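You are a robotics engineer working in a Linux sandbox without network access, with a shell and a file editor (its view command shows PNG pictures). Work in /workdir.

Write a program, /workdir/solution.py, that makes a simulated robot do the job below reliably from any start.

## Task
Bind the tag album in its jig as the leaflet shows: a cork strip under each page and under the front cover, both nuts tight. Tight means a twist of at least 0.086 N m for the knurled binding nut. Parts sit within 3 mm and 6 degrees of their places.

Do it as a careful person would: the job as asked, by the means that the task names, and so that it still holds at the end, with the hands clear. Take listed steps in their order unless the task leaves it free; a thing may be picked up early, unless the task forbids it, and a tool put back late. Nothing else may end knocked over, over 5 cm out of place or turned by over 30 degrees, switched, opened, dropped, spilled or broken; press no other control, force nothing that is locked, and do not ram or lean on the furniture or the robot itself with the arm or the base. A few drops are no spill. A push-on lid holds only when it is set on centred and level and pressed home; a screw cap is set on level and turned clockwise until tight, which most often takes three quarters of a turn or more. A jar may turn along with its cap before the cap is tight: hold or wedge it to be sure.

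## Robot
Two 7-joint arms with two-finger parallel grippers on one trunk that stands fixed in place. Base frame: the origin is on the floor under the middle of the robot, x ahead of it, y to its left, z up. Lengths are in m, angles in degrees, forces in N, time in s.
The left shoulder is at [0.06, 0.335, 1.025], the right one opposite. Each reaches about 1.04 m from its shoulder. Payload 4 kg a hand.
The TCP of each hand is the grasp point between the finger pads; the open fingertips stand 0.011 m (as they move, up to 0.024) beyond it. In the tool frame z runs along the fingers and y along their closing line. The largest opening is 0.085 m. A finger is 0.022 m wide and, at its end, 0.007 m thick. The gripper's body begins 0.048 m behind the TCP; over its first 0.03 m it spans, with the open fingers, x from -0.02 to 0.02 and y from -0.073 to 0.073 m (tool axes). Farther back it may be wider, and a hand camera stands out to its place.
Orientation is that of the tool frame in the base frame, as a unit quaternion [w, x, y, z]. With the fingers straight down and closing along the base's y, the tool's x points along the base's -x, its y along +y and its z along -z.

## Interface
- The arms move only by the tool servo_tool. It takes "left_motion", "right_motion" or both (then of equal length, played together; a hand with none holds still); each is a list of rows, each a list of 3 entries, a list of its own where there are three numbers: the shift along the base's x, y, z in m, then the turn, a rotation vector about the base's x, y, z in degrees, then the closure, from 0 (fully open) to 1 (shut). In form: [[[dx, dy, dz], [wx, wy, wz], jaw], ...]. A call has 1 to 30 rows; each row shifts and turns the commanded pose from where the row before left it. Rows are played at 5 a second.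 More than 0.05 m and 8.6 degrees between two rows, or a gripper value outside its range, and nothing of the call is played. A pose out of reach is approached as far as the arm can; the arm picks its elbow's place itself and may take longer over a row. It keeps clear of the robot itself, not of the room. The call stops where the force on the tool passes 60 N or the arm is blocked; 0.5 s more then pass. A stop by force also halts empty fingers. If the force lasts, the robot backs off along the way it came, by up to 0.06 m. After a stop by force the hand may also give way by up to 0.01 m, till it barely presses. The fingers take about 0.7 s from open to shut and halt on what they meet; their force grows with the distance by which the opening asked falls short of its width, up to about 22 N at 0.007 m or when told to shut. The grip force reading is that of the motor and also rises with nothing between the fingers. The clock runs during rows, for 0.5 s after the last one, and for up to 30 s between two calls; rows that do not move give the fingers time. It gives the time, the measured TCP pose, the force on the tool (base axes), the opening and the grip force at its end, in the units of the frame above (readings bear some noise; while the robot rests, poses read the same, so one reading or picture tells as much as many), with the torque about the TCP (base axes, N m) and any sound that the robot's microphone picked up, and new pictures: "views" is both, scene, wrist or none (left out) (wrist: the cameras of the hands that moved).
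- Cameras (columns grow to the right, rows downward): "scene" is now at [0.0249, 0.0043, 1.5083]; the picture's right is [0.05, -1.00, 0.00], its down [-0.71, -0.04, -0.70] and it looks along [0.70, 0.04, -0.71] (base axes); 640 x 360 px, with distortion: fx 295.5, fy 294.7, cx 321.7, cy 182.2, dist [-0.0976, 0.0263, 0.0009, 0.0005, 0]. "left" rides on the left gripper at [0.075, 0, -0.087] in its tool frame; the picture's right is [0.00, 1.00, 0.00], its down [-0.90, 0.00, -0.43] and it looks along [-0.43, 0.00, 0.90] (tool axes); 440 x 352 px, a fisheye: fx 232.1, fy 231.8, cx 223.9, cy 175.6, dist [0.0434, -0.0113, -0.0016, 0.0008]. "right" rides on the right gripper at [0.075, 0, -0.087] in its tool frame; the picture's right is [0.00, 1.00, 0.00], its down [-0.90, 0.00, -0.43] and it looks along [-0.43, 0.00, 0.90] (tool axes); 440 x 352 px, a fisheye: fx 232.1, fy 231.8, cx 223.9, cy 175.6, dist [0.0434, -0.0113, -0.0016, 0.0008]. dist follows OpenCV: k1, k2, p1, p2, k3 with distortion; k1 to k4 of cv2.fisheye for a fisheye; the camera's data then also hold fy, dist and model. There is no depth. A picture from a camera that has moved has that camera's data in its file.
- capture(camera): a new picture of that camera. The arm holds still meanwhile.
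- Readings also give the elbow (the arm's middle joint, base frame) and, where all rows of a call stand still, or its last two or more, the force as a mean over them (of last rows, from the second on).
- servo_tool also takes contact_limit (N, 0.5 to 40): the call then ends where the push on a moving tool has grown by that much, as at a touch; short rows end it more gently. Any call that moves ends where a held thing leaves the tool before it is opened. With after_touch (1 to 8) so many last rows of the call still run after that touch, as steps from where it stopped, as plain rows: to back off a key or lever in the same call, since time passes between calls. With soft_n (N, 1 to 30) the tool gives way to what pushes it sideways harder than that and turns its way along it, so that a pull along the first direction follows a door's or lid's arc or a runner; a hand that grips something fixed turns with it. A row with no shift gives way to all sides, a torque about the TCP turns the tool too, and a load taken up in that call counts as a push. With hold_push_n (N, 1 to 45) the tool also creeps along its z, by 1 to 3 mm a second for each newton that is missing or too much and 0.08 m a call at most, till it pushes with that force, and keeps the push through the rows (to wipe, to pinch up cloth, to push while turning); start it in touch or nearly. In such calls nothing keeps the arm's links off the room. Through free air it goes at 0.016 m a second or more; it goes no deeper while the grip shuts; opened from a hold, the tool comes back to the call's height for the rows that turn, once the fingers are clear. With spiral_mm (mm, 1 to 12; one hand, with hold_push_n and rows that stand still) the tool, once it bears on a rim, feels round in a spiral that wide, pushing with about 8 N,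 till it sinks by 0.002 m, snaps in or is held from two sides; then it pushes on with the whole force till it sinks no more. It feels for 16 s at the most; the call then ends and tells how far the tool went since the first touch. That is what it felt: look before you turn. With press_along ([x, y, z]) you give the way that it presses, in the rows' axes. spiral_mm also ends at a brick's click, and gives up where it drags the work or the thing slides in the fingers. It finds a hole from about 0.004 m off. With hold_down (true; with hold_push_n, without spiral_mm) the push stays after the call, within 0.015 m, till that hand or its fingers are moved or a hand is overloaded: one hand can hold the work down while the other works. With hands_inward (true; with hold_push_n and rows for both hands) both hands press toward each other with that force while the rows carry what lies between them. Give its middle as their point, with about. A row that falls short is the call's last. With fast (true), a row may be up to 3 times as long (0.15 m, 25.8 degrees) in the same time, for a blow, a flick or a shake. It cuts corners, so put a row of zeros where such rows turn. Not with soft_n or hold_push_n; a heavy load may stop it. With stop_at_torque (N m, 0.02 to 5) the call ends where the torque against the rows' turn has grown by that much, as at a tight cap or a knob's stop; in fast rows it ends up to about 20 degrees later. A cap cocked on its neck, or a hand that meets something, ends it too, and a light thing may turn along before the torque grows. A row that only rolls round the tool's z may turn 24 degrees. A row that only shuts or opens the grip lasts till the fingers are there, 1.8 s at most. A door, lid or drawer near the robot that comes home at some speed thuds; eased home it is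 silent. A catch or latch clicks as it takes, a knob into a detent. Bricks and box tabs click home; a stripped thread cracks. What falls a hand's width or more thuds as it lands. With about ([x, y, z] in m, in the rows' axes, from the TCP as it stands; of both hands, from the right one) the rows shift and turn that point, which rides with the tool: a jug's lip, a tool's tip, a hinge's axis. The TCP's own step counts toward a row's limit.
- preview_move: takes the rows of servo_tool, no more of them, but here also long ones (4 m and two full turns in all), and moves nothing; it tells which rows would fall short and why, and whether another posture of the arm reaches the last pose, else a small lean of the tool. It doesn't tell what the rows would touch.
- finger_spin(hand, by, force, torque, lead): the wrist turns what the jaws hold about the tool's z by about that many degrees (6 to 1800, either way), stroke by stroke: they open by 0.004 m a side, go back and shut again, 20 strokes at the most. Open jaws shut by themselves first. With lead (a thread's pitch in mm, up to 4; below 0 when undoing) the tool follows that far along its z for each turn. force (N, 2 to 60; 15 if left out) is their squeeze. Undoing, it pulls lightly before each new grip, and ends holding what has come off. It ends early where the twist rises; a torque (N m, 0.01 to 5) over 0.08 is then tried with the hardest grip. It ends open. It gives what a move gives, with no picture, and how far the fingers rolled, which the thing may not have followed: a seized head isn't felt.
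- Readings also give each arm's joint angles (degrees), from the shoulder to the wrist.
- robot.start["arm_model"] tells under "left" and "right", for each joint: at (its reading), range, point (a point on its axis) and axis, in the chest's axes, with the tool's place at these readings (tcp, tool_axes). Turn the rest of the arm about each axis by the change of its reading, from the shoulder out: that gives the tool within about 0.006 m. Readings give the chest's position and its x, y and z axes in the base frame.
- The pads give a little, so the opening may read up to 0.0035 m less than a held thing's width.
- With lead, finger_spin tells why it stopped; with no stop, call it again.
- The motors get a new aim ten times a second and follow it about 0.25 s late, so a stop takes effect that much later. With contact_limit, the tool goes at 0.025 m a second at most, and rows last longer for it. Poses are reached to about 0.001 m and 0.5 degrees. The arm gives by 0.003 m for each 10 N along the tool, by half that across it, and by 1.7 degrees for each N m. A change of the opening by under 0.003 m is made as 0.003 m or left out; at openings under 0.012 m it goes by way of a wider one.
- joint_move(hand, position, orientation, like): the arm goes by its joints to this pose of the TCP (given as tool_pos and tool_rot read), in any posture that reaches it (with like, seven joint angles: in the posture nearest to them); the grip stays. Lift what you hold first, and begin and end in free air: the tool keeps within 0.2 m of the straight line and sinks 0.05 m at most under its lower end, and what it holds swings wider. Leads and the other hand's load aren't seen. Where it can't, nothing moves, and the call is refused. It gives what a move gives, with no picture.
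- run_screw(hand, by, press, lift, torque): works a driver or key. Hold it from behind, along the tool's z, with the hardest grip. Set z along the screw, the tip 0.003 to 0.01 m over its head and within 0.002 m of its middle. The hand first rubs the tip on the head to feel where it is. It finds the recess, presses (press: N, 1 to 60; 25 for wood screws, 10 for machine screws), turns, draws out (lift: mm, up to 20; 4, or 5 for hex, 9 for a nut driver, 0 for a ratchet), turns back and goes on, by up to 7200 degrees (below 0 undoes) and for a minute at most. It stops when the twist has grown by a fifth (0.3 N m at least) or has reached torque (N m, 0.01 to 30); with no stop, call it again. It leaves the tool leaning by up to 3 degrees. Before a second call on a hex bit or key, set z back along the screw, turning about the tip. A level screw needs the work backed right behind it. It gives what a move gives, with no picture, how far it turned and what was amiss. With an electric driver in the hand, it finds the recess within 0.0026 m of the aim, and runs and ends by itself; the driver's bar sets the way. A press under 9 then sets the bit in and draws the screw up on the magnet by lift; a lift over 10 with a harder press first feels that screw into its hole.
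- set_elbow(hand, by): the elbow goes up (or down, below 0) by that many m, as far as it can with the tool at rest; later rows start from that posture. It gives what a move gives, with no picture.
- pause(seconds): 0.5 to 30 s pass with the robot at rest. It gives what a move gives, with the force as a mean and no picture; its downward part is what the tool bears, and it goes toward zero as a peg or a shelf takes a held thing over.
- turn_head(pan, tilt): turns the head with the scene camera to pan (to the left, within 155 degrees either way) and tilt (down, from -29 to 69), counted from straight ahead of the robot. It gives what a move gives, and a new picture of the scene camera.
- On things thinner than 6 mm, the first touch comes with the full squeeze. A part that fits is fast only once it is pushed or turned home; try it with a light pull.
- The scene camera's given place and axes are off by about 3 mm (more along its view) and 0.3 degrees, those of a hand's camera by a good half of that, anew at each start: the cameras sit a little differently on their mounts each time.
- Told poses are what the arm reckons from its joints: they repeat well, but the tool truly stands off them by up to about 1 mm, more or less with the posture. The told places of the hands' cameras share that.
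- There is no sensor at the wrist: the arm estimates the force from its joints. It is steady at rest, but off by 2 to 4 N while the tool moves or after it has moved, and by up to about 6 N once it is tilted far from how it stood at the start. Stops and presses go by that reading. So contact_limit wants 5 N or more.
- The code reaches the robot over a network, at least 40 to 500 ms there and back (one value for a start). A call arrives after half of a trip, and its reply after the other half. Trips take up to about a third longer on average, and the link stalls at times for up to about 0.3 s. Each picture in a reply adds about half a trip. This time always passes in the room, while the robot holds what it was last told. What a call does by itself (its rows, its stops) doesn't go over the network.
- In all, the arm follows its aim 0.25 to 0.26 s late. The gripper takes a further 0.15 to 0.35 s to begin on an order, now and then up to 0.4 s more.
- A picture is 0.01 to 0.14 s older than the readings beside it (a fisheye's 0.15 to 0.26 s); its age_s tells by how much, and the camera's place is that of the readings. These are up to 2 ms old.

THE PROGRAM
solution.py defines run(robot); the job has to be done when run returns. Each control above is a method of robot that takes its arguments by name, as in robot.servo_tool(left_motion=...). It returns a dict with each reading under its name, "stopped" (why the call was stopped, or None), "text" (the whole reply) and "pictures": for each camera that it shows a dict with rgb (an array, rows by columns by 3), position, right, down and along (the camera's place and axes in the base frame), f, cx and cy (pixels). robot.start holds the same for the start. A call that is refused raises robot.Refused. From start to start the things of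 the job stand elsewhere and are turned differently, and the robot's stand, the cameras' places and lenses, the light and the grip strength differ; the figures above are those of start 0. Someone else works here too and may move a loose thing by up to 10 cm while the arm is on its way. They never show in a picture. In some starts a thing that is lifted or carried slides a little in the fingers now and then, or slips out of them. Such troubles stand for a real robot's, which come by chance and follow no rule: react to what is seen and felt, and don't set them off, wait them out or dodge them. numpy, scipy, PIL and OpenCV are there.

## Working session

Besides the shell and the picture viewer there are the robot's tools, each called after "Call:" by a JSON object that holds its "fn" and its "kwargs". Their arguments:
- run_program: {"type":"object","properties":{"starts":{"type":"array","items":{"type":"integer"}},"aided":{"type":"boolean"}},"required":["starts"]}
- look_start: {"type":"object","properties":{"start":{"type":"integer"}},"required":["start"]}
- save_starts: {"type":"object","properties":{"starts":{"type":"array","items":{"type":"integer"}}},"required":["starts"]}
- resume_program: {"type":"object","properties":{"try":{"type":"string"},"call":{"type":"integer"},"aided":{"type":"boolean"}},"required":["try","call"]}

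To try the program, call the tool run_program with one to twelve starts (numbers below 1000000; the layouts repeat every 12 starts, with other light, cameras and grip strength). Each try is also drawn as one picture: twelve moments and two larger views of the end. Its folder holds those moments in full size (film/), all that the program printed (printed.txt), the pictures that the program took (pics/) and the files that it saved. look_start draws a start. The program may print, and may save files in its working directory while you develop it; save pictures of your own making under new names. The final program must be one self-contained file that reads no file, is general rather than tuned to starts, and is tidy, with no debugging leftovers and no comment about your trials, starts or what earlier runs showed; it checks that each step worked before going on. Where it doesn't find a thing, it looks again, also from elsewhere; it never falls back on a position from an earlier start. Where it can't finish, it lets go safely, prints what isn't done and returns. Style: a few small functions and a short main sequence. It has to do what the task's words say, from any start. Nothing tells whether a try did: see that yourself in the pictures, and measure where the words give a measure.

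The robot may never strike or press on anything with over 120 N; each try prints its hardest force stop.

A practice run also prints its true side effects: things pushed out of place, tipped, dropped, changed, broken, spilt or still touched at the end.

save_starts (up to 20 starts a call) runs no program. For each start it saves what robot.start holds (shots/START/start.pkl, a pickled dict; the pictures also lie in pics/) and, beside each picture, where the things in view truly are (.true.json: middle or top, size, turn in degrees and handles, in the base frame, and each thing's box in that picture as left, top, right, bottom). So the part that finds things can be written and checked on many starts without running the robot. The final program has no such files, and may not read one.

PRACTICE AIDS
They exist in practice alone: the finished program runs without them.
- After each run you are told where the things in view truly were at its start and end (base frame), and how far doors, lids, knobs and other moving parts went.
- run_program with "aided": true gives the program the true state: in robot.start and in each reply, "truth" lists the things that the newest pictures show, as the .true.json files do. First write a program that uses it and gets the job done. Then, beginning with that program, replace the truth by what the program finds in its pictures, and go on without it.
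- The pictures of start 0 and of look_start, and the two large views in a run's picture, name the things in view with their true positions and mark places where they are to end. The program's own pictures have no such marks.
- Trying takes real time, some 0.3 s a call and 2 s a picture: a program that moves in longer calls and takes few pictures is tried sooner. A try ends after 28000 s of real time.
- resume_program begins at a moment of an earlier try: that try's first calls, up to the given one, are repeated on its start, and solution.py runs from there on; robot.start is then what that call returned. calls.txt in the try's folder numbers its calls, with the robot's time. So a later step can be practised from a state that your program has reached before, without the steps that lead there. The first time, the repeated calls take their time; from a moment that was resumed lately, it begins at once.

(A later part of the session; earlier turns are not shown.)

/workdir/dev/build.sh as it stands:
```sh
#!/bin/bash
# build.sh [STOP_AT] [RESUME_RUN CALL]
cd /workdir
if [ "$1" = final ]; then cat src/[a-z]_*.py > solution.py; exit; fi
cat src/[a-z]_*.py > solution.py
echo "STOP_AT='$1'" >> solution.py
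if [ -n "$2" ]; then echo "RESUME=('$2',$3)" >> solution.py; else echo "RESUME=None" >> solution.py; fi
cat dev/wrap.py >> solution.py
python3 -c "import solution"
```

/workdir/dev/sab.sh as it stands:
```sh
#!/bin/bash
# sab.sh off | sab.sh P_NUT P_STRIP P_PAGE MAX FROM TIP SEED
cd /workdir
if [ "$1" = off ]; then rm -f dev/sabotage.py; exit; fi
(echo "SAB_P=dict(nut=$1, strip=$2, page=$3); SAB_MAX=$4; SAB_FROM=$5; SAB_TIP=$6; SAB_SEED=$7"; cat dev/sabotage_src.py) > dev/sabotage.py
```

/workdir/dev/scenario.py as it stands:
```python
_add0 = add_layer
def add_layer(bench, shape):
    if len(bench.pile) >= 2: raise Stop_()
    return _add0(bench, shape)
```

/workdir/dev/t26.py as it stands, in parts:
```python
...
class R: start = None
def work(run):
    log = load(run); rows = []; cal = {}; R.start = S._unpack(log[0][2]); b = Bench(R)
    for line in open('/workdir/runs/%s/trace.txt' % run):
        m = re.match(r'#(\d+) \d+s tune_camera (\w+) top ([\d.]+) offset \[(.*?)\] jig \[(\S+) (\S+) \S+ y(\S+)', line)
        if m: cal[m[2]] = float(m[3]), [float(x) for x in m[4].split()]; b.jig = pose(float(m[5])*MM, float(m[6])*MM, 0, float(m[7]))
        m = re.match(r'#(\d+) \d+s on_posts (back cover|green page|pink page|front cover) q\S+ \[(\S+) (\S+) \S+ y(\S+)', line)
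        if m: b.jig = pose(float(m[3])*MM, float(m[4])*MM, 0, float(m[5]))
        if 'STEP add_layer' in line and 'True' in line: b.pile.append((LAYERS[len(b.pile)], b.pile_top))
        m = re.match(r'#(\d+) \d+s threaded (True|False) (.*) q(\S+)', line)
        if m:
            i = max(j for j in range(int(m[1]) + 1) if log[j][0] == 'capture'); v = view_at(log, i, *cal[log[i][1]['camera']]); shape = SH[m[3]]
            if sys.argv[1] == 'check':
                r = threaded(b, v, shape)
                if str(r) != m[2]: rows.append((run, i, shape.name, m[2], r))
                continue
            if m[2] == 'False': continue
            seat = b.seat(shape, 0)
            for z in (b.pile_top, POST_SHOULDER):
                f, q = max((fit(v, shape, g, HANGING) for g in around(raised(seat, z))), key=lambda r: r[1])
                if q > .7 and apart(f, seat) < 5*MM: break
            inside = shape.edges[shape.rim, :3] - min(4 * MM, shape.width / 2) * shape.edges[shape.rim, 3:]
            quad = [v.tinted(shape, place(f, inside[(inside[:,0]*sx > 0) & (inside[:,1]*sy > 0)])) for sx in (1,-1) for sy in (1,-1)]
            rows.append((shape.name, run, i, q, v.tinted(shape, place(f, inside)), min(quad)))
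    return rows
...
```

```bash
cd /workdir && sed -n 1,320p src/d_job.py
```

```text
# ---------------------------------------------------------------- loose parts

GRIP_HEIGHT = {STRIP: 0.5, NUT: 3, UPTURNED: 1, LYING: 4.2}     # mm from the underside up to the fingertips
PAGE_GRIP_HEIGHT = -2            # on a flat support the fingertips have to press, or they ride over the edges
ROLL_FROM, ROLL_TO = -20, 62     # the leans of the hand that roll a nut by nearly a quarter turn


def opening(shape):
    return shape.width + 0.008


def finger_ends(tool, shape):
    """Points that cover the ends of the fingers, with a margin, as they stand open for this shape."""
    ys = shape.width / 2 + np.array([0.005, 0.009, 0.013])
    return place(tool, list(product(np.linspace(-0.013, 0.013, 5), [*ys, *-ys], [fingertip(shape.width)])))


def grip_pose(part, yaw, lean, slide):
    """The tool pose that takes a part by its sides."""
    height = GRIP_HEIGHT.get(part.shape, PAGE_GRIP_HEIGHT) * MM
    middle = part.footing @ pose(z=height + 0.011 * abs(np.sin(np.radians(lean))), yaw=yaw)
    tool = backed(hand(middle @ pose(x=slide), lean), fingertip(part.shape.width))
    return backed(tool, max(0, min(0, height) - finger_ends(tool, part.shape)[:, 2].min()))


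def crowding(bench, part, grip):
    """How many points of the fingers' ends would meet something beside the part, whatever the hand's lean."""
    yaw, _, slide = grip
    return bench.obstructed(part, finger_ends(grip_pose(part, yaw, 0, slide), part.shape)).sum()


def strain(bench, arm, tool):
    """How ill a tool pose suits an arm: out of its reach, its wrist far round, its camera at the leaflet."""
    at_leaflet = max(0, place(tool, CAMERA)[0] - bench.home[0, 3] - 0.07)
    return 1000 * (not arm.reaches(tool)) + abs(arm.roll(tool) - 180) / 300 + 30 * at_leaflet


def choose_grip(bench, arm, part, rolling=False):
    """The turn, lean and slide for taking a part, or None: upright if it is in reach, with room for the fingers."""
    def cost(grip):
        tool = raised(grip_pose(part, *grip), OVER_GROUND)
        askew = abs(grip[1]) + 20 * abs(grip[2]) / part.shape.length
        return strain(bench, arm, tool) + askew + crowding(bench, part, grip) * (400 if rolling else 8)

    yaws = range(0, 360, 15 if part.shape in (NUT, UPTURNED) else 360 if rolling else 90 if part.kind is NUT else 180)
    leans = [ROLL_FROM] if rolling else range(-36, 37, 3)
    slides = [0] if rolling else (0, -0.006, 0.006) if part.kind is NUT else np.arange(-4, 5) * 0.01
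    best = min(product(yaws, leans, slides), key=cost)
    return best if cost(best) < 1000 else None


def settled(bench, view, part):
    """The part's pose if it lies flat on the top, its rest or the pile, with the height made exact; else None."""
    z = min((0, REST_HEIGHT, bench.pile_top), key=lambda height: abs(height - part.frame[2, 3]))
    flat = tilt(part.frame) < 1.7 and abs(z - part.frame[2, 3]) < (3 if part.shape is STRIP else 1.5) * MM
    return view.at_height(part.frame, z) if flat else None


def look_again(bench, view, part):
    """Bring a loose part's entry up to date from close by; tells whether it lay as was thought."""
    was, kind, seen = part.frame, part.kind, None
    for any_way in (False, True):
        found = locate(view, kind, was[:2, 3], (0.02, 0.02), was[2, 3], any_way)
        seen = min(found, key=lambda other: apart(other.frame, was), default=seen)
        if seen and settled(bench, view, seen) is not None:
            seen.frame = settled(bench, view, seen)
            break
    if seen is None:
        bench.loose.remove(part)
        if bench.lacks(kind):
            raise Trouble(f'the {kind.name} is not where it was')
        return False
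    if seen.shape is EDGEWISE or (kind is STRIP and bench.misses):     # its height is hard to see: take the lowest
        seen.frame = level(seen.frame, bench.pile_top * bench.on_jig(seen.frame))
    same, period = seen.shape is part.shape, seen.shape.period
    part.shape, part.view = seen.shape, view
    part.frame = seen.frame @ pose(yaw=period * round((heading(was) - heading(seen.frame)) / period))
    turned = np.linalg.norm(rotation_vector(part.frame @ np.linalg.inv(was)))
    return same and apart(part.frame, was) < 0.008 and turned < 10


def inspect(bench, arm, part, grip):
    """Look closely at a loose part; tells whether the grip that was chosen for it still fits."""
    tool, unseen = grip_pose(part, *grip), part.view is None
    yaws = heading(part.frame) + np.array([-90, 90]) if part.shape is LYING else [heading(tool)]
    lookouts = [arm.leaned(hand(pose(*part.frame[:2, 3], max(HOVER, tool[2, 3] + 0.03), yaw))) for yaw in yaws]
    bench.use(arm).move(min(lookouts, key=lambda lookout: strain(bench, arm, lookout)), gap=0.07)
    steady = look_again(bench, arm.look(), part)
    if part in bench.loose and part.unsteady:
        draw_clear(bench, arm, part)
        return False
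    crowded = unseen and crowding(bench, part, grip)
    return steady and not crowded and arm.reaches(raised(grip_pose(part, *grip), OVER_GROUND))


def draw_clear(bench, arm, part):
    """Press a part flat with the shut fingertips, and draw it away from what lies beside it."""
    axes = level(part.frame, 0)[:3, :3]
    normals, rim = part.shape.edges[part.shape.rim, 3:] @ axes.T, part.rim() - [0, 0, 2 * MM]
    away = -sum(normals[bench.obstructed(part, rim + reach * normals)].sum(0) for reach in (0.006, 0.012))
    if part.kind is STRIP:
        away += np.copysign(6, away @ axes[:, 1]) * axes[:, 1] + 40 * part.frame[:3, 2] * [1, 1, 0]
    stays = np.linalg.norm(away) < 5 or (bench.on_jig(part.frame) and not (part.kind is STRIP and part.unsteady))
    away *= 0 if stays else 1 / np.linalg.norm(away)
    if away.any() or part.kind is NUT:
        x, y, z = part.frame[:3, 3] + away * max(0, part.shape.width / 2 - 0.01)
        z = max(z + 0.028, POST_TIP + 4 * MM)
        arm.rise()
        arm.grip(0)
        arm.move(arm.leaned(hand(pose(x, y, z + fingertip(0), heading(arm.aim)))))
        if arm.feel(raised(arm.aim, -z - 2 * MM)):
            arm.follow(arm.path_to(pose(*away * 0.016) @ arm.aim, 0.003), hold_push_n=6)
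            arm.aim = arm.tool
            part.frame, part.view = pose(*away * 0.016) @ part.frame, None
    if part.kind is STRIP:
        part.shape, part.frame = STRIP, level(part.frame, part.frame[2, 3])
    part.tumbled = False


def take(bench, arm, part, grip):
    """Grip and lift a loose part, if a close look bears out the grip; tells whether it did."""
    if not inspect(bench, arm, part, grip):
        return False
    shape, tool = part.shape, grip_pose(part, *grip)
    arm.move(arm.within_reach(raised(tool, max(0.03, HOVER - tool[2, 3]))), gap=opening(shape))
    if not arm.feel(pose(*part.footing[:3, 2] * 0.018) @ tool, step=0.005, force=8):
        arm.feel(tool, step=0.004, force=8)
    arm.grip(shape.width - 0.003)
    arm.grip(shape.narrowest - 0.008)
    if not shape.narrowest - 3.5 * MM < arm.gap < shape.width + 3.5 * MM:
        release(arm)
        draw_clear(bench, arm, part)
        bench.misses += list(finger_ends(tool, shape).reshape(5, 2, 3, 3).mean(axis=(0, 2)))
        raise Trouble(f'the fingers did not get round the {shape.name}')
    arm.load = part, np.linalg.inv(tool) @ raised(part.footing, tool[2, 3] - arm.tool[2, 3])
    part.view, bench.misses = None, []
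    arm.move(raised(tool, OVER_GROUND), step=0.01)
    return True


def carry(bench, arm, goal):
    """Bring the held part over a goal of the tool, slowly and no higher than what lies on its way calls for."""
    part, held = arm.load
    room, radius = room_in(bench.ground(but=part)), part.kind.length / 2

    def needed_height(frame):
        if bench.on_jig(frame, radius + 0.02):
            return OVER_JIG
        return OVER_GROUND if room_at(room, frame[:3, 3]) > radius + 0.012 else OVER_RESTS

    way = [arm.aim, *arm.path_to(goal, 0.012)]
    lows = np.array([part.rim(tool @ held)[:, 2].min() for tool in way])
    needs = np.array([needed_height(tool @ held) for tool in way])
    needs[0] = max(needs[0], lows[0])
    ramps = 0.02 * np.abs(np.subtract.outer(range(len(way)), range(len(way))))
    rises = (needs - ramps).max(1) - lows
    way = [arm.within_reach(raised(tool, rise)) for tool, rise in zip(way, rises)]
    arm.move(way[0], step=0.02)
    arm.follow(way[1:])
    arm.move(way[-1])


def release(arm):
    """Open the fingers a little and draw them straight up."""
    arm.load = None
    arm.grip(arm.gap + 0.012)
    arm.lift(0.02)


def set_down(bench, arm, goal):
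    carry(bench, arm, goal)
    arm.move(raised(goal, OVER_GROUND), step=0.02)
    arm.feel(raised(goal, 0.3 * MM))
    release(arm)


def shift_part(bench, part, user, spot=None):
    """Move a loose part to where the arm that needs it can take it upright, or let the other arm bring it nearer."""
    grips = {arm: choose_grip(bench, arm, part) for arm in bench.arms}
    able = [arm for arm, grip in grips.items() if grip is not None]
    if not able:
        raise Trouble(f'the {part.shape.name} is out of reach')
    arm = min(able, key=lambda arm: abs(grips[arm][1]) + 20 * (arm is not user))
    radius = part.kind.length / 2 + 0.02
    if arm is not user:
        spot = bench.free_spot(arm, pose(y=0.12 * user.side) @ bench.jig, radius, part)
    elif spot is None and bench.berth is not None and part.kind is bench.to_come[0]:
        spot = bench.berth
    elif spot is None:
        spot = bench.free_spot(arm, part.frame, radius, part, off_track=True)
    if take(bench, arm, part, grips[arm]):
        unheld = np.linalg.inv(arm.load[1])
        every = {NUT: 30, UPTURNED: 30, LYING: 360}.get(part.shape, 180)
        turns = [spot @ pose(yaw=yaw) for yaw in range(0, 360, every)]
        spot = min(turns, key=lambda frame: strain(bench, arm, raised(frame @ unheld, OVER_RESTS)))
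        set_down(bench, arm, spot @ unheld)
        part.frame = spot


def roll_nut(bench, nut):
    """Roll a nut on by a quarter turn, from upturned to lying or from lying to upright."""
    arm = bench.right
    spot = bench.free_spot(arm, pose(*bench.spot[:2, 3] - [0, 0.14], 0, -100), 0.03, nut, ROLL_FROM, off_track=True)
    grip = choose_grip(bench, arm, nut, rolling=True)
    if grip is None or bench.on_jig(nut.frame, 0.03):
        shift_part(bench, nut, arm, spot)
    elif take(bench, arm, nut, grip):
        head = place(arm.load[1] @ NUTS[nut.shape], [0, 0, 8 * MM])
        set_down(bench, arm, hand(raised(spot, 11.5 * MM), ROLL_TO) @ pose(*-head))
        nut.shape, nut.frame, nut.tumbled = LYING if nut.shape is UPTURNED else NUT, spot, True


def fetch(bench, arm, shape):
    """Take a loose part of this shape upright and by its middle, first one that has strayed onto the jig."""
    def rank(part):
        remote = -arm.side * part.frame[1, 3] if shape is NUT else apart(part.frame, bench.jig)
        return not bench.on_jig(part.frame), remote

    for _ in range(20):
        part = min((part for part in bench.loose if part.kind is shape), key=rank, default=None)
        if part is None:
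            break
        if part.shape is not shape:
            roll_nut(bench, part)
            continue
        grip = choose_grip(bench, arm, part)
        doubtful = bench.misses or tilt(part.frame) > 12 or (shape is NUT and bench.on_jig(part.frame))
        if doubtful or grip is None or grip[2] or abs(grip[1]) > (0 if shape is NUT else 6):
            shift_part(bench, part, arm)
        elif take(bench, arm, part, grip):
            if bench.berth is None and shape is not NUT:
                bench.berth = level(part.frame, part.frame[2, 3])
            return part
    raise Trouble(f'no {shape.name} could be taken')


# ---------------------------------------------------------------- the jig

SEATED = (3, 3, 3, 0.2, 0.2, 3)


def inward(arm, frame, lean=0.0):
    """The tool pose over a place on the jig with the camera turned toward the jig's other end."""
    return hand(frame @ pose(yaw=90 + 90 * arm.side), lean)


def see_pile(arm, tool):
    """Look down from a tool pose, at the height for a close look."""
    arm.move(arm.leaned(raised(tool, VIEW - tool[2, 3])), gap=0.085)
    return arm.look()


def on_posts(bench, view, shape, z):
    """The pose of a page or strip if it lies on the posts at about this height, else None."""
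    seat = bench.seat(shape, z)
    guesses = [seat, *sightings(view, shape, seat[:2, 3], (0.015, 0.015), z)]
    frame = best_fit(view, shape, [guess for near in guesses for guess in around(near)], SEATED)
    if frame is None or tilt(frame) > 2:
        return None
    return frame @ pose(yaw=180 * round((heading(seat) - heading(frame)) / 180) if shape is STRIP else 0)


def follow_jig(bench, view):
    """Take the place of the posts from the parts that lie uppermost on them."""
    page = on_posts(bench, view, *bench.top_page)
    if page is None:
        raise Trouble('the jig is not where it was')
    bench.jig = level(page, 0)
    strip = on_posts(bench, view, *bench.pile[-1]) if bench.pile[-1][0] is STRIP else None
    if strip is not None:
        bench.jig = mix(bench.jig, level(strip @ np.linalg.inv(bench.seat(STRIP, 0, np.eye(4))), 0), 0.5)


def jig_grip(jig):
    """The tool pose that takes the jig by the sides of its right end, slanting in from the right."""
    return backed(hand(jig @ pose(x=0.06, z=0.011), lean=37), fingertip(JIG_WIDTH))


def slide_jig(bench, goal):
    """Slide the jig over the top to a pose."""
    arm = bench.right
    for _ in range(4):
        follow_jig(bench, see_pile(bench.use(arm), inward(arm, bench.jig)))
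        if apart(bench.jig, goal) < 5 * MM and abs(wrap(heading(bench.jig) - heading(goal))) < 3:
            return
        grip = jig_grip(bench.jig)
        arm.move(arm.within_reach(raised(backed(grip, 0.06), 0.04)), gap=0.085)
        arm.move(backed(grip, 0.035), step=0.02)
        if arm.feel(grip, step=0.005, force=8) and apart(arm.tool, grip) > 3 * MM:
            raise Trouble('the fingers met something beside the jig')
        arm.grip(0)
        if abs(arm.gap - JIG_WIDTH) > 4 * MM:
            raise Trouble('the fingers missed the jig')
        arm.move(jig_grip(goal), step=0.008)
        arm.grip(0.085)
        arm.move(backed(arm.aim, 0.06), step=0.02)
        bench.jig = goal
    raise Trouble('the jig did not come to its place')


def clear_track(bench):
    """Move the loose parts out of the jig's way."""
    for _ in range(12):
        parts = bench.in_the_way()
        if not parts:
            return
        leftmost = max((part for part in bench.loose if part.kind is parts[0].kind), key=lambda part: part.frame[1, 3])
        on_right = parts[0].kind is STRIP or parts[0] is not leftmost
        shift_part(bench, parts[0], bench.arms[on_right])
    raise Trouble('the way for the jig does not come clear')


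def draw_jig_near(bench):
    """Draw the jig to where both hands can stand upright over its posts."""
    if bench.spot is None:
        bench.choose_spot()
    clear_track(bench)
    slide_jig(bench, bench.spot)
```

```bash
cd /workdir && sed -n 320,600p src/d_job.py; cat dev/lg.py; cat dev/hooks.py | head -60
```

```text
    slide_jig(bench, bench.spot)


def put_jig_back(bench):
    slide_jig(bench, bench.home)


def feel_top(bench, arm):
    """Feel how high the work top stands for this arm."""
    spot = bench.free_spot(arm, pose(*bench.jig[:2, 3] + [-0.06, 0.11 * arm.side], 0, 180), 0.028)
    bench.use(arm).move(arm.within_reach(hand(raised(spot, 0.09))), gap=0)
    arm.correct_top(arm.touch(spot))


def tune_camera(bench, arm):
    """Find where the camera truly sits on the hand, from the back cover as seen from two sides."""
    covers, tools = [], []
    bench.use(arm)
    for yaw in (0, 180) if arm is bench.left else (180, 0):
        view = see_pile(arm, inward(arm, bench.jig @ pose(yaw=yaw)))
        covers.append(on_posts(bench, view, BACK, JIG_HEIGHT))
        tools.append(view.tool)
        if covers[-1] is None:
            raise Trouble('the back cover is not where it was')
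    system = np.vstack([np.c_[tool[:3, :3], -np.eye(3)[:, :2]] for tool in tools])
    misses = np.concatenate([[0, 0, JIG_HEIGHT] - cover[:3, 3] for cover in covers])
    solution = np.linalg.lstsq(system, misses, rcond=None)[0]
    arm.camera_offset = arm.camera_offset + solution[:3]
    bench.jig = pose(*solution[3:], 0, heading(mix(*covers, 0.5)))


# ---------------------------------------------------------------- pages and strips

HELD = (3, 1, 3, 1, 3, 0.3)
HANGING = (3, 3, 5, 3, 3, 3)


def see_held(arm):
    """Measure anew how the held part sits in the fingers; gives its pose."""
    part, held = arm.load
    view = arm.look()
    frame = best_fit(view, part.shape, around(view.tool @ held), HELD)
    if frame is None:
        guesses = [view.tool @ held @ pose(x * MM, 0, z * MM) @ turn(y=pitch)
                   for x in range(-12, 13, 4) for z in (0, -4, 4) for pitch in (0, -6, 6)]
        frame = best_fit(view, part.shape, guesses, HELD)
    if frame is None:
        raise Trouble(f'the {part.shape.name} is not seen in the fingers')
    arm.load = part, np.linalg.inv(view.tool) @ frame
    return frame


def thread_on(bench, arm, shape):
    """Lead the held part down the posts, past their tips and their shoulders, and let go."""
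    seat = bench.seat(shape, bench.pile_top)
    holes = place(np.linalg.inv(seat), [bench.post(index, bench.pile_top)[:3, 3] for index in (0, 1)])
    if shape is STRIP and arm.roll(seat @ np.linalg.inv(arm.load[1])) > 180:
        seat = seat @ pose(yaw=180)

    def tool_at(z):
        return level(seat, z) @ np.linalg.inv(arm.load[1])

    def height():
        return place(see_held(arm), holes)[:, 2].max()

    carry(bench, arm, tool_at(POST_TIP))
    see_held(arm)
    arm.move(tool_at(POST_TIP + 3 * MM), step=0.01)
    if arm.work_down(tool_at, height, POST_TIP - 3.5 * MM, POST_TIP - 2 * MM) > POST_TIP - 2 * MM:
        raise Trouble(f'the {shape.name} does not go onto the posts')
    floor = max(POST_SHOULDER - 3.5 * MM, bench.pile_top - 0.7 * MM)
    z = arm.work_down(tool_at, height, floor, floor + 1.6 * MM, rubs=(1.5, 2.2))
    if bench.pile_top + MM < z < floor + 1.6 * MM:
        arm.feel(tool_at(bench.pile_top))
    release(arm)


def press_down(bench, arm, shape):
    """Work the part on the posts down with the shut fingertips, and feel that it lies flat on the pile."""
    def fingers_at(z):
        return hand(bench.seat(STRIP, z + shape.height + fingertip(0)))

    def height():
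        return arm.tool[2, 3] - fingertip(0) - shape.height

    arm.move(fingers_at(POST_TIP + 5 * MM), gap=0)
    z = arm.work_down(fingers_at, height, bench.pile_top - 3 * MM, bench.pile_top + 0.3 * MM)
    arm.lift(0.02)
    if abs(z + 0.5 * MM - bench.pile_top) > 2.2 * MM:
        raise Trouble(f'the {shape.name} does not lie flat on the pile')


def threaded(bench, view, shape):
    """Whether the next layer is on both posts, at whatever height."""
    seat = bench.seat(shape, 0)
    for z in (bench.pile_top, POST_SHOULDER):
        frame = best_fit(view, shape, around(raised(seat, z)), HANGING)
        if frame is not None and bench.pile_top - 4.5 * MM < frame[2, 3] < POST_TIP - 3 * MM:
            whole = all(view.tinted(shape, quarter) > 0.25 for quarter in np.array_split(place(frame, shape.border), 4))
            if whole and apart(frame, seat) < 5 * MM and abs(wrap(heading(frame) - heading(seat))) < 4:
                return True
    return False


def add_layer(bench, shape):
    """Put the next page or strip on the posts, and feel and see that it lies down flat."""
    arm = bench.right if shape is STRIP else bench.left

    def look():
        return see_pile(bench.use(arm), hand(bench.seat(shape, 0)))

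    view = look()
    if not threaded(bench, view, shape):
        if bench.lacks(shape):
            raise Trouble(f'a {shape.name} is missing')
        if not bench.in_the_way():
            follow_jig(bench, view)
        if bench.in_the_way() or apart(bench.jig, bench.spot) > 0.01 or abs(wrap(heading(bench.jig) - JIG_YAW)) > 8:
            draw_jig_near(bench)
            follow_jig(bench, look())
        part = fetch(bench, arm, shape)
        thread_on(bench, arm, shape)
        bench.loose.remove(part)
    press_down(bench, arm, shape)
    if not threaded(bench, look(), shape):
        raise Trouble(f'the {shape.name} is not seen on the posts')
    bench.loose = [part for part in bench.loose if part.kind is not shape or not bench.on_jig(part.frame)]
    bench.pile.append((shape, bench.pile_top))
    bench.berth = None


# ---------------------------------------------------------------- nuts

TORQUE = 0.16            # N m, well over the 0.086 that count as tight
PITCH = 0.8              # mm


def nut_offset(view, nut):
    """How much farther from the camera the held nut sits than this pose, by the rim that the fingers leave clear."""
    normals = np.array([pose(yaw=yaw)[:3, 0] for yaw in range(140, 221, 10)]) @ view.tool[:3, :3].T
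    radius, _, height = NUT_DRUMS[0]
    top = raised(nut, height * MM)[:3, 3]
    rim = top + normals * radius * MM
    edges, _ = nearest_edges(view, rim, normals, 5 * MM)
    offset = np.median(((edges - rim) * normals).sum(1))
    if abs(offset) > 2.5 * MM or view.tinted(NUT, top + normals * NUT.width / 4) < 0.1:
        raise Trouble('the nut has shifted in the fingers')
    return offset


def start_nut(bench, arm, index):
    """Set a nut level on the tip of a post, and keep hold of it."""
    if bench.lacks(NUT):
        raise Trouble('a nut is missing')
    nut = fetch(bench, arm, NUT)
    held, offset = arm.load[1], 0.0

    def tool_at(z):
        return inward(arm, bench.post(index, z + held[2, 3])) @ pose(x=offset)

    carry(bench, arm, tool_at(POST_TIP))
    view = arm.look()
    follow_jig(bench, view)
    offset = nut_offset(view, view.tool @ held)
    arm.move(tool_at(POST_TIP + 4 * MM), step=0.01)
    goal = POST_TIP - 1.5 * MM
    if arm.work_down(tool_at, lambda: arm.tool[2, 3] - held[2, 3], POST_TIP - 7 * MM, goal) > goal:
        raise Trouble('the nut does not go onto the post')
    arm.load = None
    bench.loose.remove(nut)


def spin(arm, by):
    """Turn the nut between the fingers; tells whether it came tight."""
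    stopped = arm.call('finger_spin', hand=arm.name, by=by, force=15, torque=TORQUE, lead=PITCH)
    arm.aim, arm.jaw = arm.tool, jaw_for(arm.gap)
    if stopped and 'torque' not in stopped:
        raise Trouble(f'the nut did not turn: {stopped}')
    return bool(stopped)


def nut_on_post(bench, arm, tool):
    """Close the fingers round a post; tells whether they found a nut there."""
    if any(part.kind is NUT and apart(part.frame, tool) < 0.04 for part in bench.loose):
        return False
    arm.move(raised(tool, 0.02), gap=opening(NUT))
    arm.feel(tool, step=0.004, force=8)
    arm.grip(NUT.width - 0.008)
    return arm.gap > NUT.width - 3.5 * MM


def fasten(bench, index):
    """Screw a nut down its post until it is tight, and feel that it sits on the cover."""
    arm = bench.use(bench.arms[index])
    follow_jig(bench, see_pile(arm, inward(arm, bench.post(index, 0))))
    height = bench.pile_top + 4 * MM + fingertip(NUT.width)
    if not nut_on_post(bench, arm, inward(arm, bench.post(index, height))):
        start_nut(bench, arm, index)
    for _ in range(5):
        if spin(arm, 800) and spin(arm, 180):
            break
        arm.move(hand(level(arm.tool, height)))
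    else:
        raise Trouble('the nut does not come tight')
    release(arm)
    if abs(arm.touch(level(arm.aim, bench.pile_top + NUT.height)) - bench.pile_top - NUT.height) > 2 * MM:
        raise Trouble('the nut does not sit on the cover')
    bench.fastened.add(index)


# ---------------------------------------------------------------- the job

def let_go(bench):
    """Set down what a hand still carries, and lift the hands off the work."""
    for arm in bench.arms:
        if arm.load is not None:
            part, held = arm.load
            if not bench.on_jig(arm.tool @ held) or (arm.tool @ held)[2, 3] > POST_TIP - 2 * MM:
                with suppress(Trouble):
                    set_down(bench, arm, part.frame @ np.linalg.inv(held))
        if arm.load is not None or arm.aim[2, 3] < VIEW - 5 * MM:
            with suppress(Trouble):
                release(arm)
                arm.rise()


def attempt(bench, step, *arguments, tries=10):
    """Do a step, and tell whether it worked. After trouble, clear the hands, look afresh and begin it again."""
    for count in range(tries):
        try:
            if count and bench.jig is not None:
                bench.survey(retry=count)
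            step(bench, *arguments)
            return True
        except Trouble as trouble:
            print(f'Trouble: {trouble}.')
            let_go(bench)
    return False


def look_around(bench):
    for arm in bench.arms[::-1]:
        arm.unfold()
    bench.find_jig()
    bench.survey()


def run(robot):
    bench = Bench(robot)
    steps = [('finding the parts', look_around)]
    for arm in bench.arms[::-1]:
        steps += [(f'feeling the top with the {arm.name} hand', feel_top, arm),
                  (f'tuning the {arm.name} camera', tune_camera, arm)]
    steps += [('drawing the jig near', draw_jig_near)]
    steps += [(f'tuning the {arm.name} camera', tune_camera, arm) for arm in bench.arms]
    steps += [(f'adding a {shape.name}', add_layer, shape) for shape in LAYERS[1:]]
    steps += [(f'tightening the {bench.arms[index].name} nut', fasten, index) for index in (0, 1, 0)]
    while steps and attempt(bench, *steps[0][1:]):
        steps.pop(0)
    undone = [step[0] for step in steps]
    if bench.spot is not None and not attempt(bench, put_jig_back):
        undone.append('putting the jig back')
    for arm in bench.arms:
        with suppress(Trouble):
            arm.stand_aside()
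    print('Not done: ' + '; '.join(undone) + '.' if undone else 'The album is bound and both nuts are tight.')
import sys, pickle
sys.path.insert(0, '/workdir')
import solution as S
from solution import *
def load(run): return pickle.load(open('/workdir/runs/%s/log.pkl' % run, 'rb'))
def first_neutral(log, name):
    for n, k, r in log:
        if n == 'capture' and k['camera'] == name:
            return commonest_tint(S._unpack(r)['pictures'][name]['rgb'])
def view_at(log, i, top, offset=(0, 0, 0)):
    name = log[i][1]['camera']
    pic = S._unpack(log[i][2])['pictures'][name]
    r = log[i - 1][2]
    f = pose(*r[name + '_tool_pos']); f[:3, :3] = Rotation.from_quat(np.roll(r[name + '_tool_rot'], -1)).as_matrix()
    tool = raised(f, -top)
    origin = pic['position'] - np.array([0, 0, top]) + tool[:3, :3] @ (np.array(offset) * MM)
    return View(pic, origin, tool, r[name + '_finger_gap'], first_neutral(log, name))
def overlay(view, items, zoom=3, crop=None):
    im = cv2.resize(view.picture['rgb'], None, fx=zoom, fy=zoom, interpolation=cv2.INTER_CUBIC)
    for shape, frame, col in items:
        if frame is None: continue
        p, n = silhouette(view, shape, frame); w = place(frame, p)
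        for (u, v), s in zip(view.project(w), view.sees(w)):
            if s: cv2.circle(im, (int(round((u + .5) * zoom - .5)), int(round((v + .5) * zoom - .5))), 1, col, -1)
    if crop: im = im[crop[1] * zoom:crop[3] * zoom, crop[0] * zoom:crop[2] * zoom]
    return im
def save(name, im): cv2.imwrite(name, im[..., ::-1])
F_ = S.F_
def P_(p): return p.shape.name[:3] + '[%d %d %d y%d t%d]' % (*(p.frame[:3, 3] / MM), heading(p.frame), tilt(p.frame))
_hook(Bench, 'survey', lambda r, b, *a, **k: 'jig ' + F_(b.jig) + ' ' + ' '.join(P_(p) for p in b.loose))
_hook(Bench, 'choose_spot', lambda r, b: F_(b.spot))
_hook(Arm, 'touch', lambda r, a, s: '%s %.2f at %s' % (a.name, r / MM, F_(s)))
_hook(Arm, 'feel', lambda r, a, g, **k: '%s %s off %s F %s' % (a.name, r, F_(a.tool, g), a.reading[a.name + '_ft_force']))
_hook(Arm, 'work_down', lambda r, a, t, h, f, g, *x, **k: 'z %.2f floor %.1f goal %.1f' % (r / MM, f / MM, g / MM))
_hook(_G, 'tune_camera', lambda r, b, a: '%s top %.4f offset %s jig %s %s' % (a.name, a.top, np.round(a.camera_offset / MM, 2), F_(b.jig), _true(BACK, b.jig)))
_hook(_G, 'look_again', lambda r, b, v, p: '%s %s %s %s %s' % (r, p.shape.name, F_(p.frame), _true(p.kind, p.frame), np.round(v.debug[:3], 3) if hasattr(v, 'debug') else 'q%.2f' % _share[0]))
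_hook(_G, 'take', lambda r, b, a, p, g: '%s %s %s gap %.4f' % (r, a.name, np.round(g, 2), a.gap))
_hook(_G, 'on_posts', lambda r, b, v, s, z: '%s q%.2f %s %s' % (s.name, _share[0], F_(r), _true(s, r)))
_hook(_G, 'threaded', lambda r, b, v, s: '%s %s q%.2f' % (r, s.name, _share[0]))
_hook(_G, 'see_held', lambda r, a: 'q%.2f %s hand %s %s' % (_share[0], F_(r), F_(a.load[1] @ np.diag([-1., 1, -1, 1]) @ pose(yaw=180 * (a.load[1][1, 1] < 0)), np.eye(4)), _true(a.load[0].kind, r)))
_hook(Arm, 'rub', lambda r, a, t, rad: '%.1f off %s F %s' % (rad / MM, F_(a.tool, t), a.reading[a.name + '_ft_force']))
_hook(_G, 'press_down', lambda r, b, a, s: '')
_hook(_G, 'let_go', lambda r, b: '')
_hook(_G, 'set_down', lambda r, b, a, s: F_(s))
_hook(_G, 'roll_nut', lambda r, b, n: P_(n))
_hook(_G, 'nut_on_post', lambda r, b, a, t: '%s gap %.4f' % (r, a.gap))
_hook(_G, 'start_nut', lambda r, b, a, i: 'q%.2f tool %s post %s' % (_share[0], F_(a.tool), F_(b.post(i, 0))))
_hook(_G, 'spin', lambda r, a, by: '%s %s tool %s' % (by, r, F_(a.tool)))
_hook(_G, 'attempt', lambda r, b, s, *a, **k: 'STEP %s %s %s' % (s.__name__, [getattr(x, 'name', x) for x in a], r))
_T0 = Trouble.__init__
def _T1(s, *a): _T0(s, *a); T_('#%d %.0fs TROUBLE' % (len(_rec.log) - 1, _rec.clock), *a)
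Trouble.__init__ = _T1
_hook(_G, 'nut_offset', lambda r, v, n: '%.2f' % (r / MM))
if os.path.exists('/workdir/dev/sabotage.py'): exec(open('/workdir/dev/sabotage.py').read())
_hook(_G, 'slide_jig', lambda r, b, g: 'jig %s goal %s' % (F_(b.jig), F_(g)))
_hook(_G, 'draw_clear', lambda r, b, a, p: 'tool %s F %s' % (F_(a.tool), a.reading[a.name + '_ft_force']))
_hook(_G, 'inspect', lambda r, b, a, p, g: '%s %s %s blocked %d' % (r, a.name, np.round(g, 3), b.obstructed(p, finger_ends(grip_pose(p, *g), p.shape)).sum()))
if os.path.exists('/workdir/dev/scenario.py'): exec(open('/workdir/dev/scenario.py').read())
```

```bash
cd /workdir && dev/sab.sh off; rm -f dev/scenario.py; cp -r src dev/src_v11; dev/build.sh "" && python3 - <<'E'
import re
s=open('dev/t26.py').read()
s=s.replace("def work(run):\n","def work(run):\n    import io; S._rec = type('X',(),dict(log=[0],clock=0,truth=None)); S._out = io.StringIO()\n")
open('dev/t26.py','w').write(s)
E
nproc; time python3 dev/t26.py check
```

```text
2
('034_start9', 190, 'cork strip', 'True', False)
('034_start9', 205, 'cork strip', 'True', False)
real	0m51.589s
user	1m23.433s
sys	0m1.053s
```

```bash
cd /workdir && dev/build.sh final && awk 'length>120{print FILENAME": "FNR}' solution.py; python3 -m pyflakes solution.py 2>/dev/null; python3 - <<'E'
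import ast,re
src=open('solution.py').read()
t=ast.parse(src)
names=[]
for n in ast.walk(t):
    if isinstance(n,(ast.FunctionDef,ast.ClassDef)): names.append(n.name)
for n in t.body:
    if isinstance(n,ast.Assign):
        for tg in n.targets:
            for x in ast.walk(tg):
                if isinstance(x,ast.Name): names.append(x.id)
for n in set(names):
    if len(re.findall(r'\b'+n+r'\b',src))<2: print('unused',n)
print(max((n.end_lineno-n.lineno+1,n.name) for n in ast.walk(t) if isinstance(n,ast.FunctionDef)))
E
grep -n "open(\|pickle\|truth\|print(" solution.py; cp solution.py dev/final_v11.py; md5sum solution.py
```

```text
(33, 'fit')
686:def footprint(frame, length, width):
837:        beside_jig = patches[footprint(self.jig, JIG_LENGTH + 0.1, JIG_WIDTH + 0.05) & (patches > 0)]
840:            self.free |= footprint(part.frame, 0.05, 0.05) & (part.kind is NUT)
841:        self.free |= footprint(self.jig, JIG_LENGTH + 0.035, JIG_WIDTH + 0.03)
845:        free = self.free & ~footprint(self.jig, JIG_LENGTH, JIG_WIDTH)
848:                free &= ~footprint(part.frame, part.kind.length, part.kind.width)
849:                free &= ~footprint(part.frame, 0.022, part.kind.width + (0 if part.kind is NUT else 0.03))
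855:        return np.any([footprint(frame, JIG_LENGTH + 0.01, JIG_WIDTH + 0.04) for frame in stations], axis=0)
1443:            print(f'Trouble: {trouble}.')
1473:    print('Not done: ' + '; '.join(undone) + '.' if undone else 'The album is bound and both nuts are tight.')
649e1e10e187000e9119d4df5822a8dc  solution.py
```

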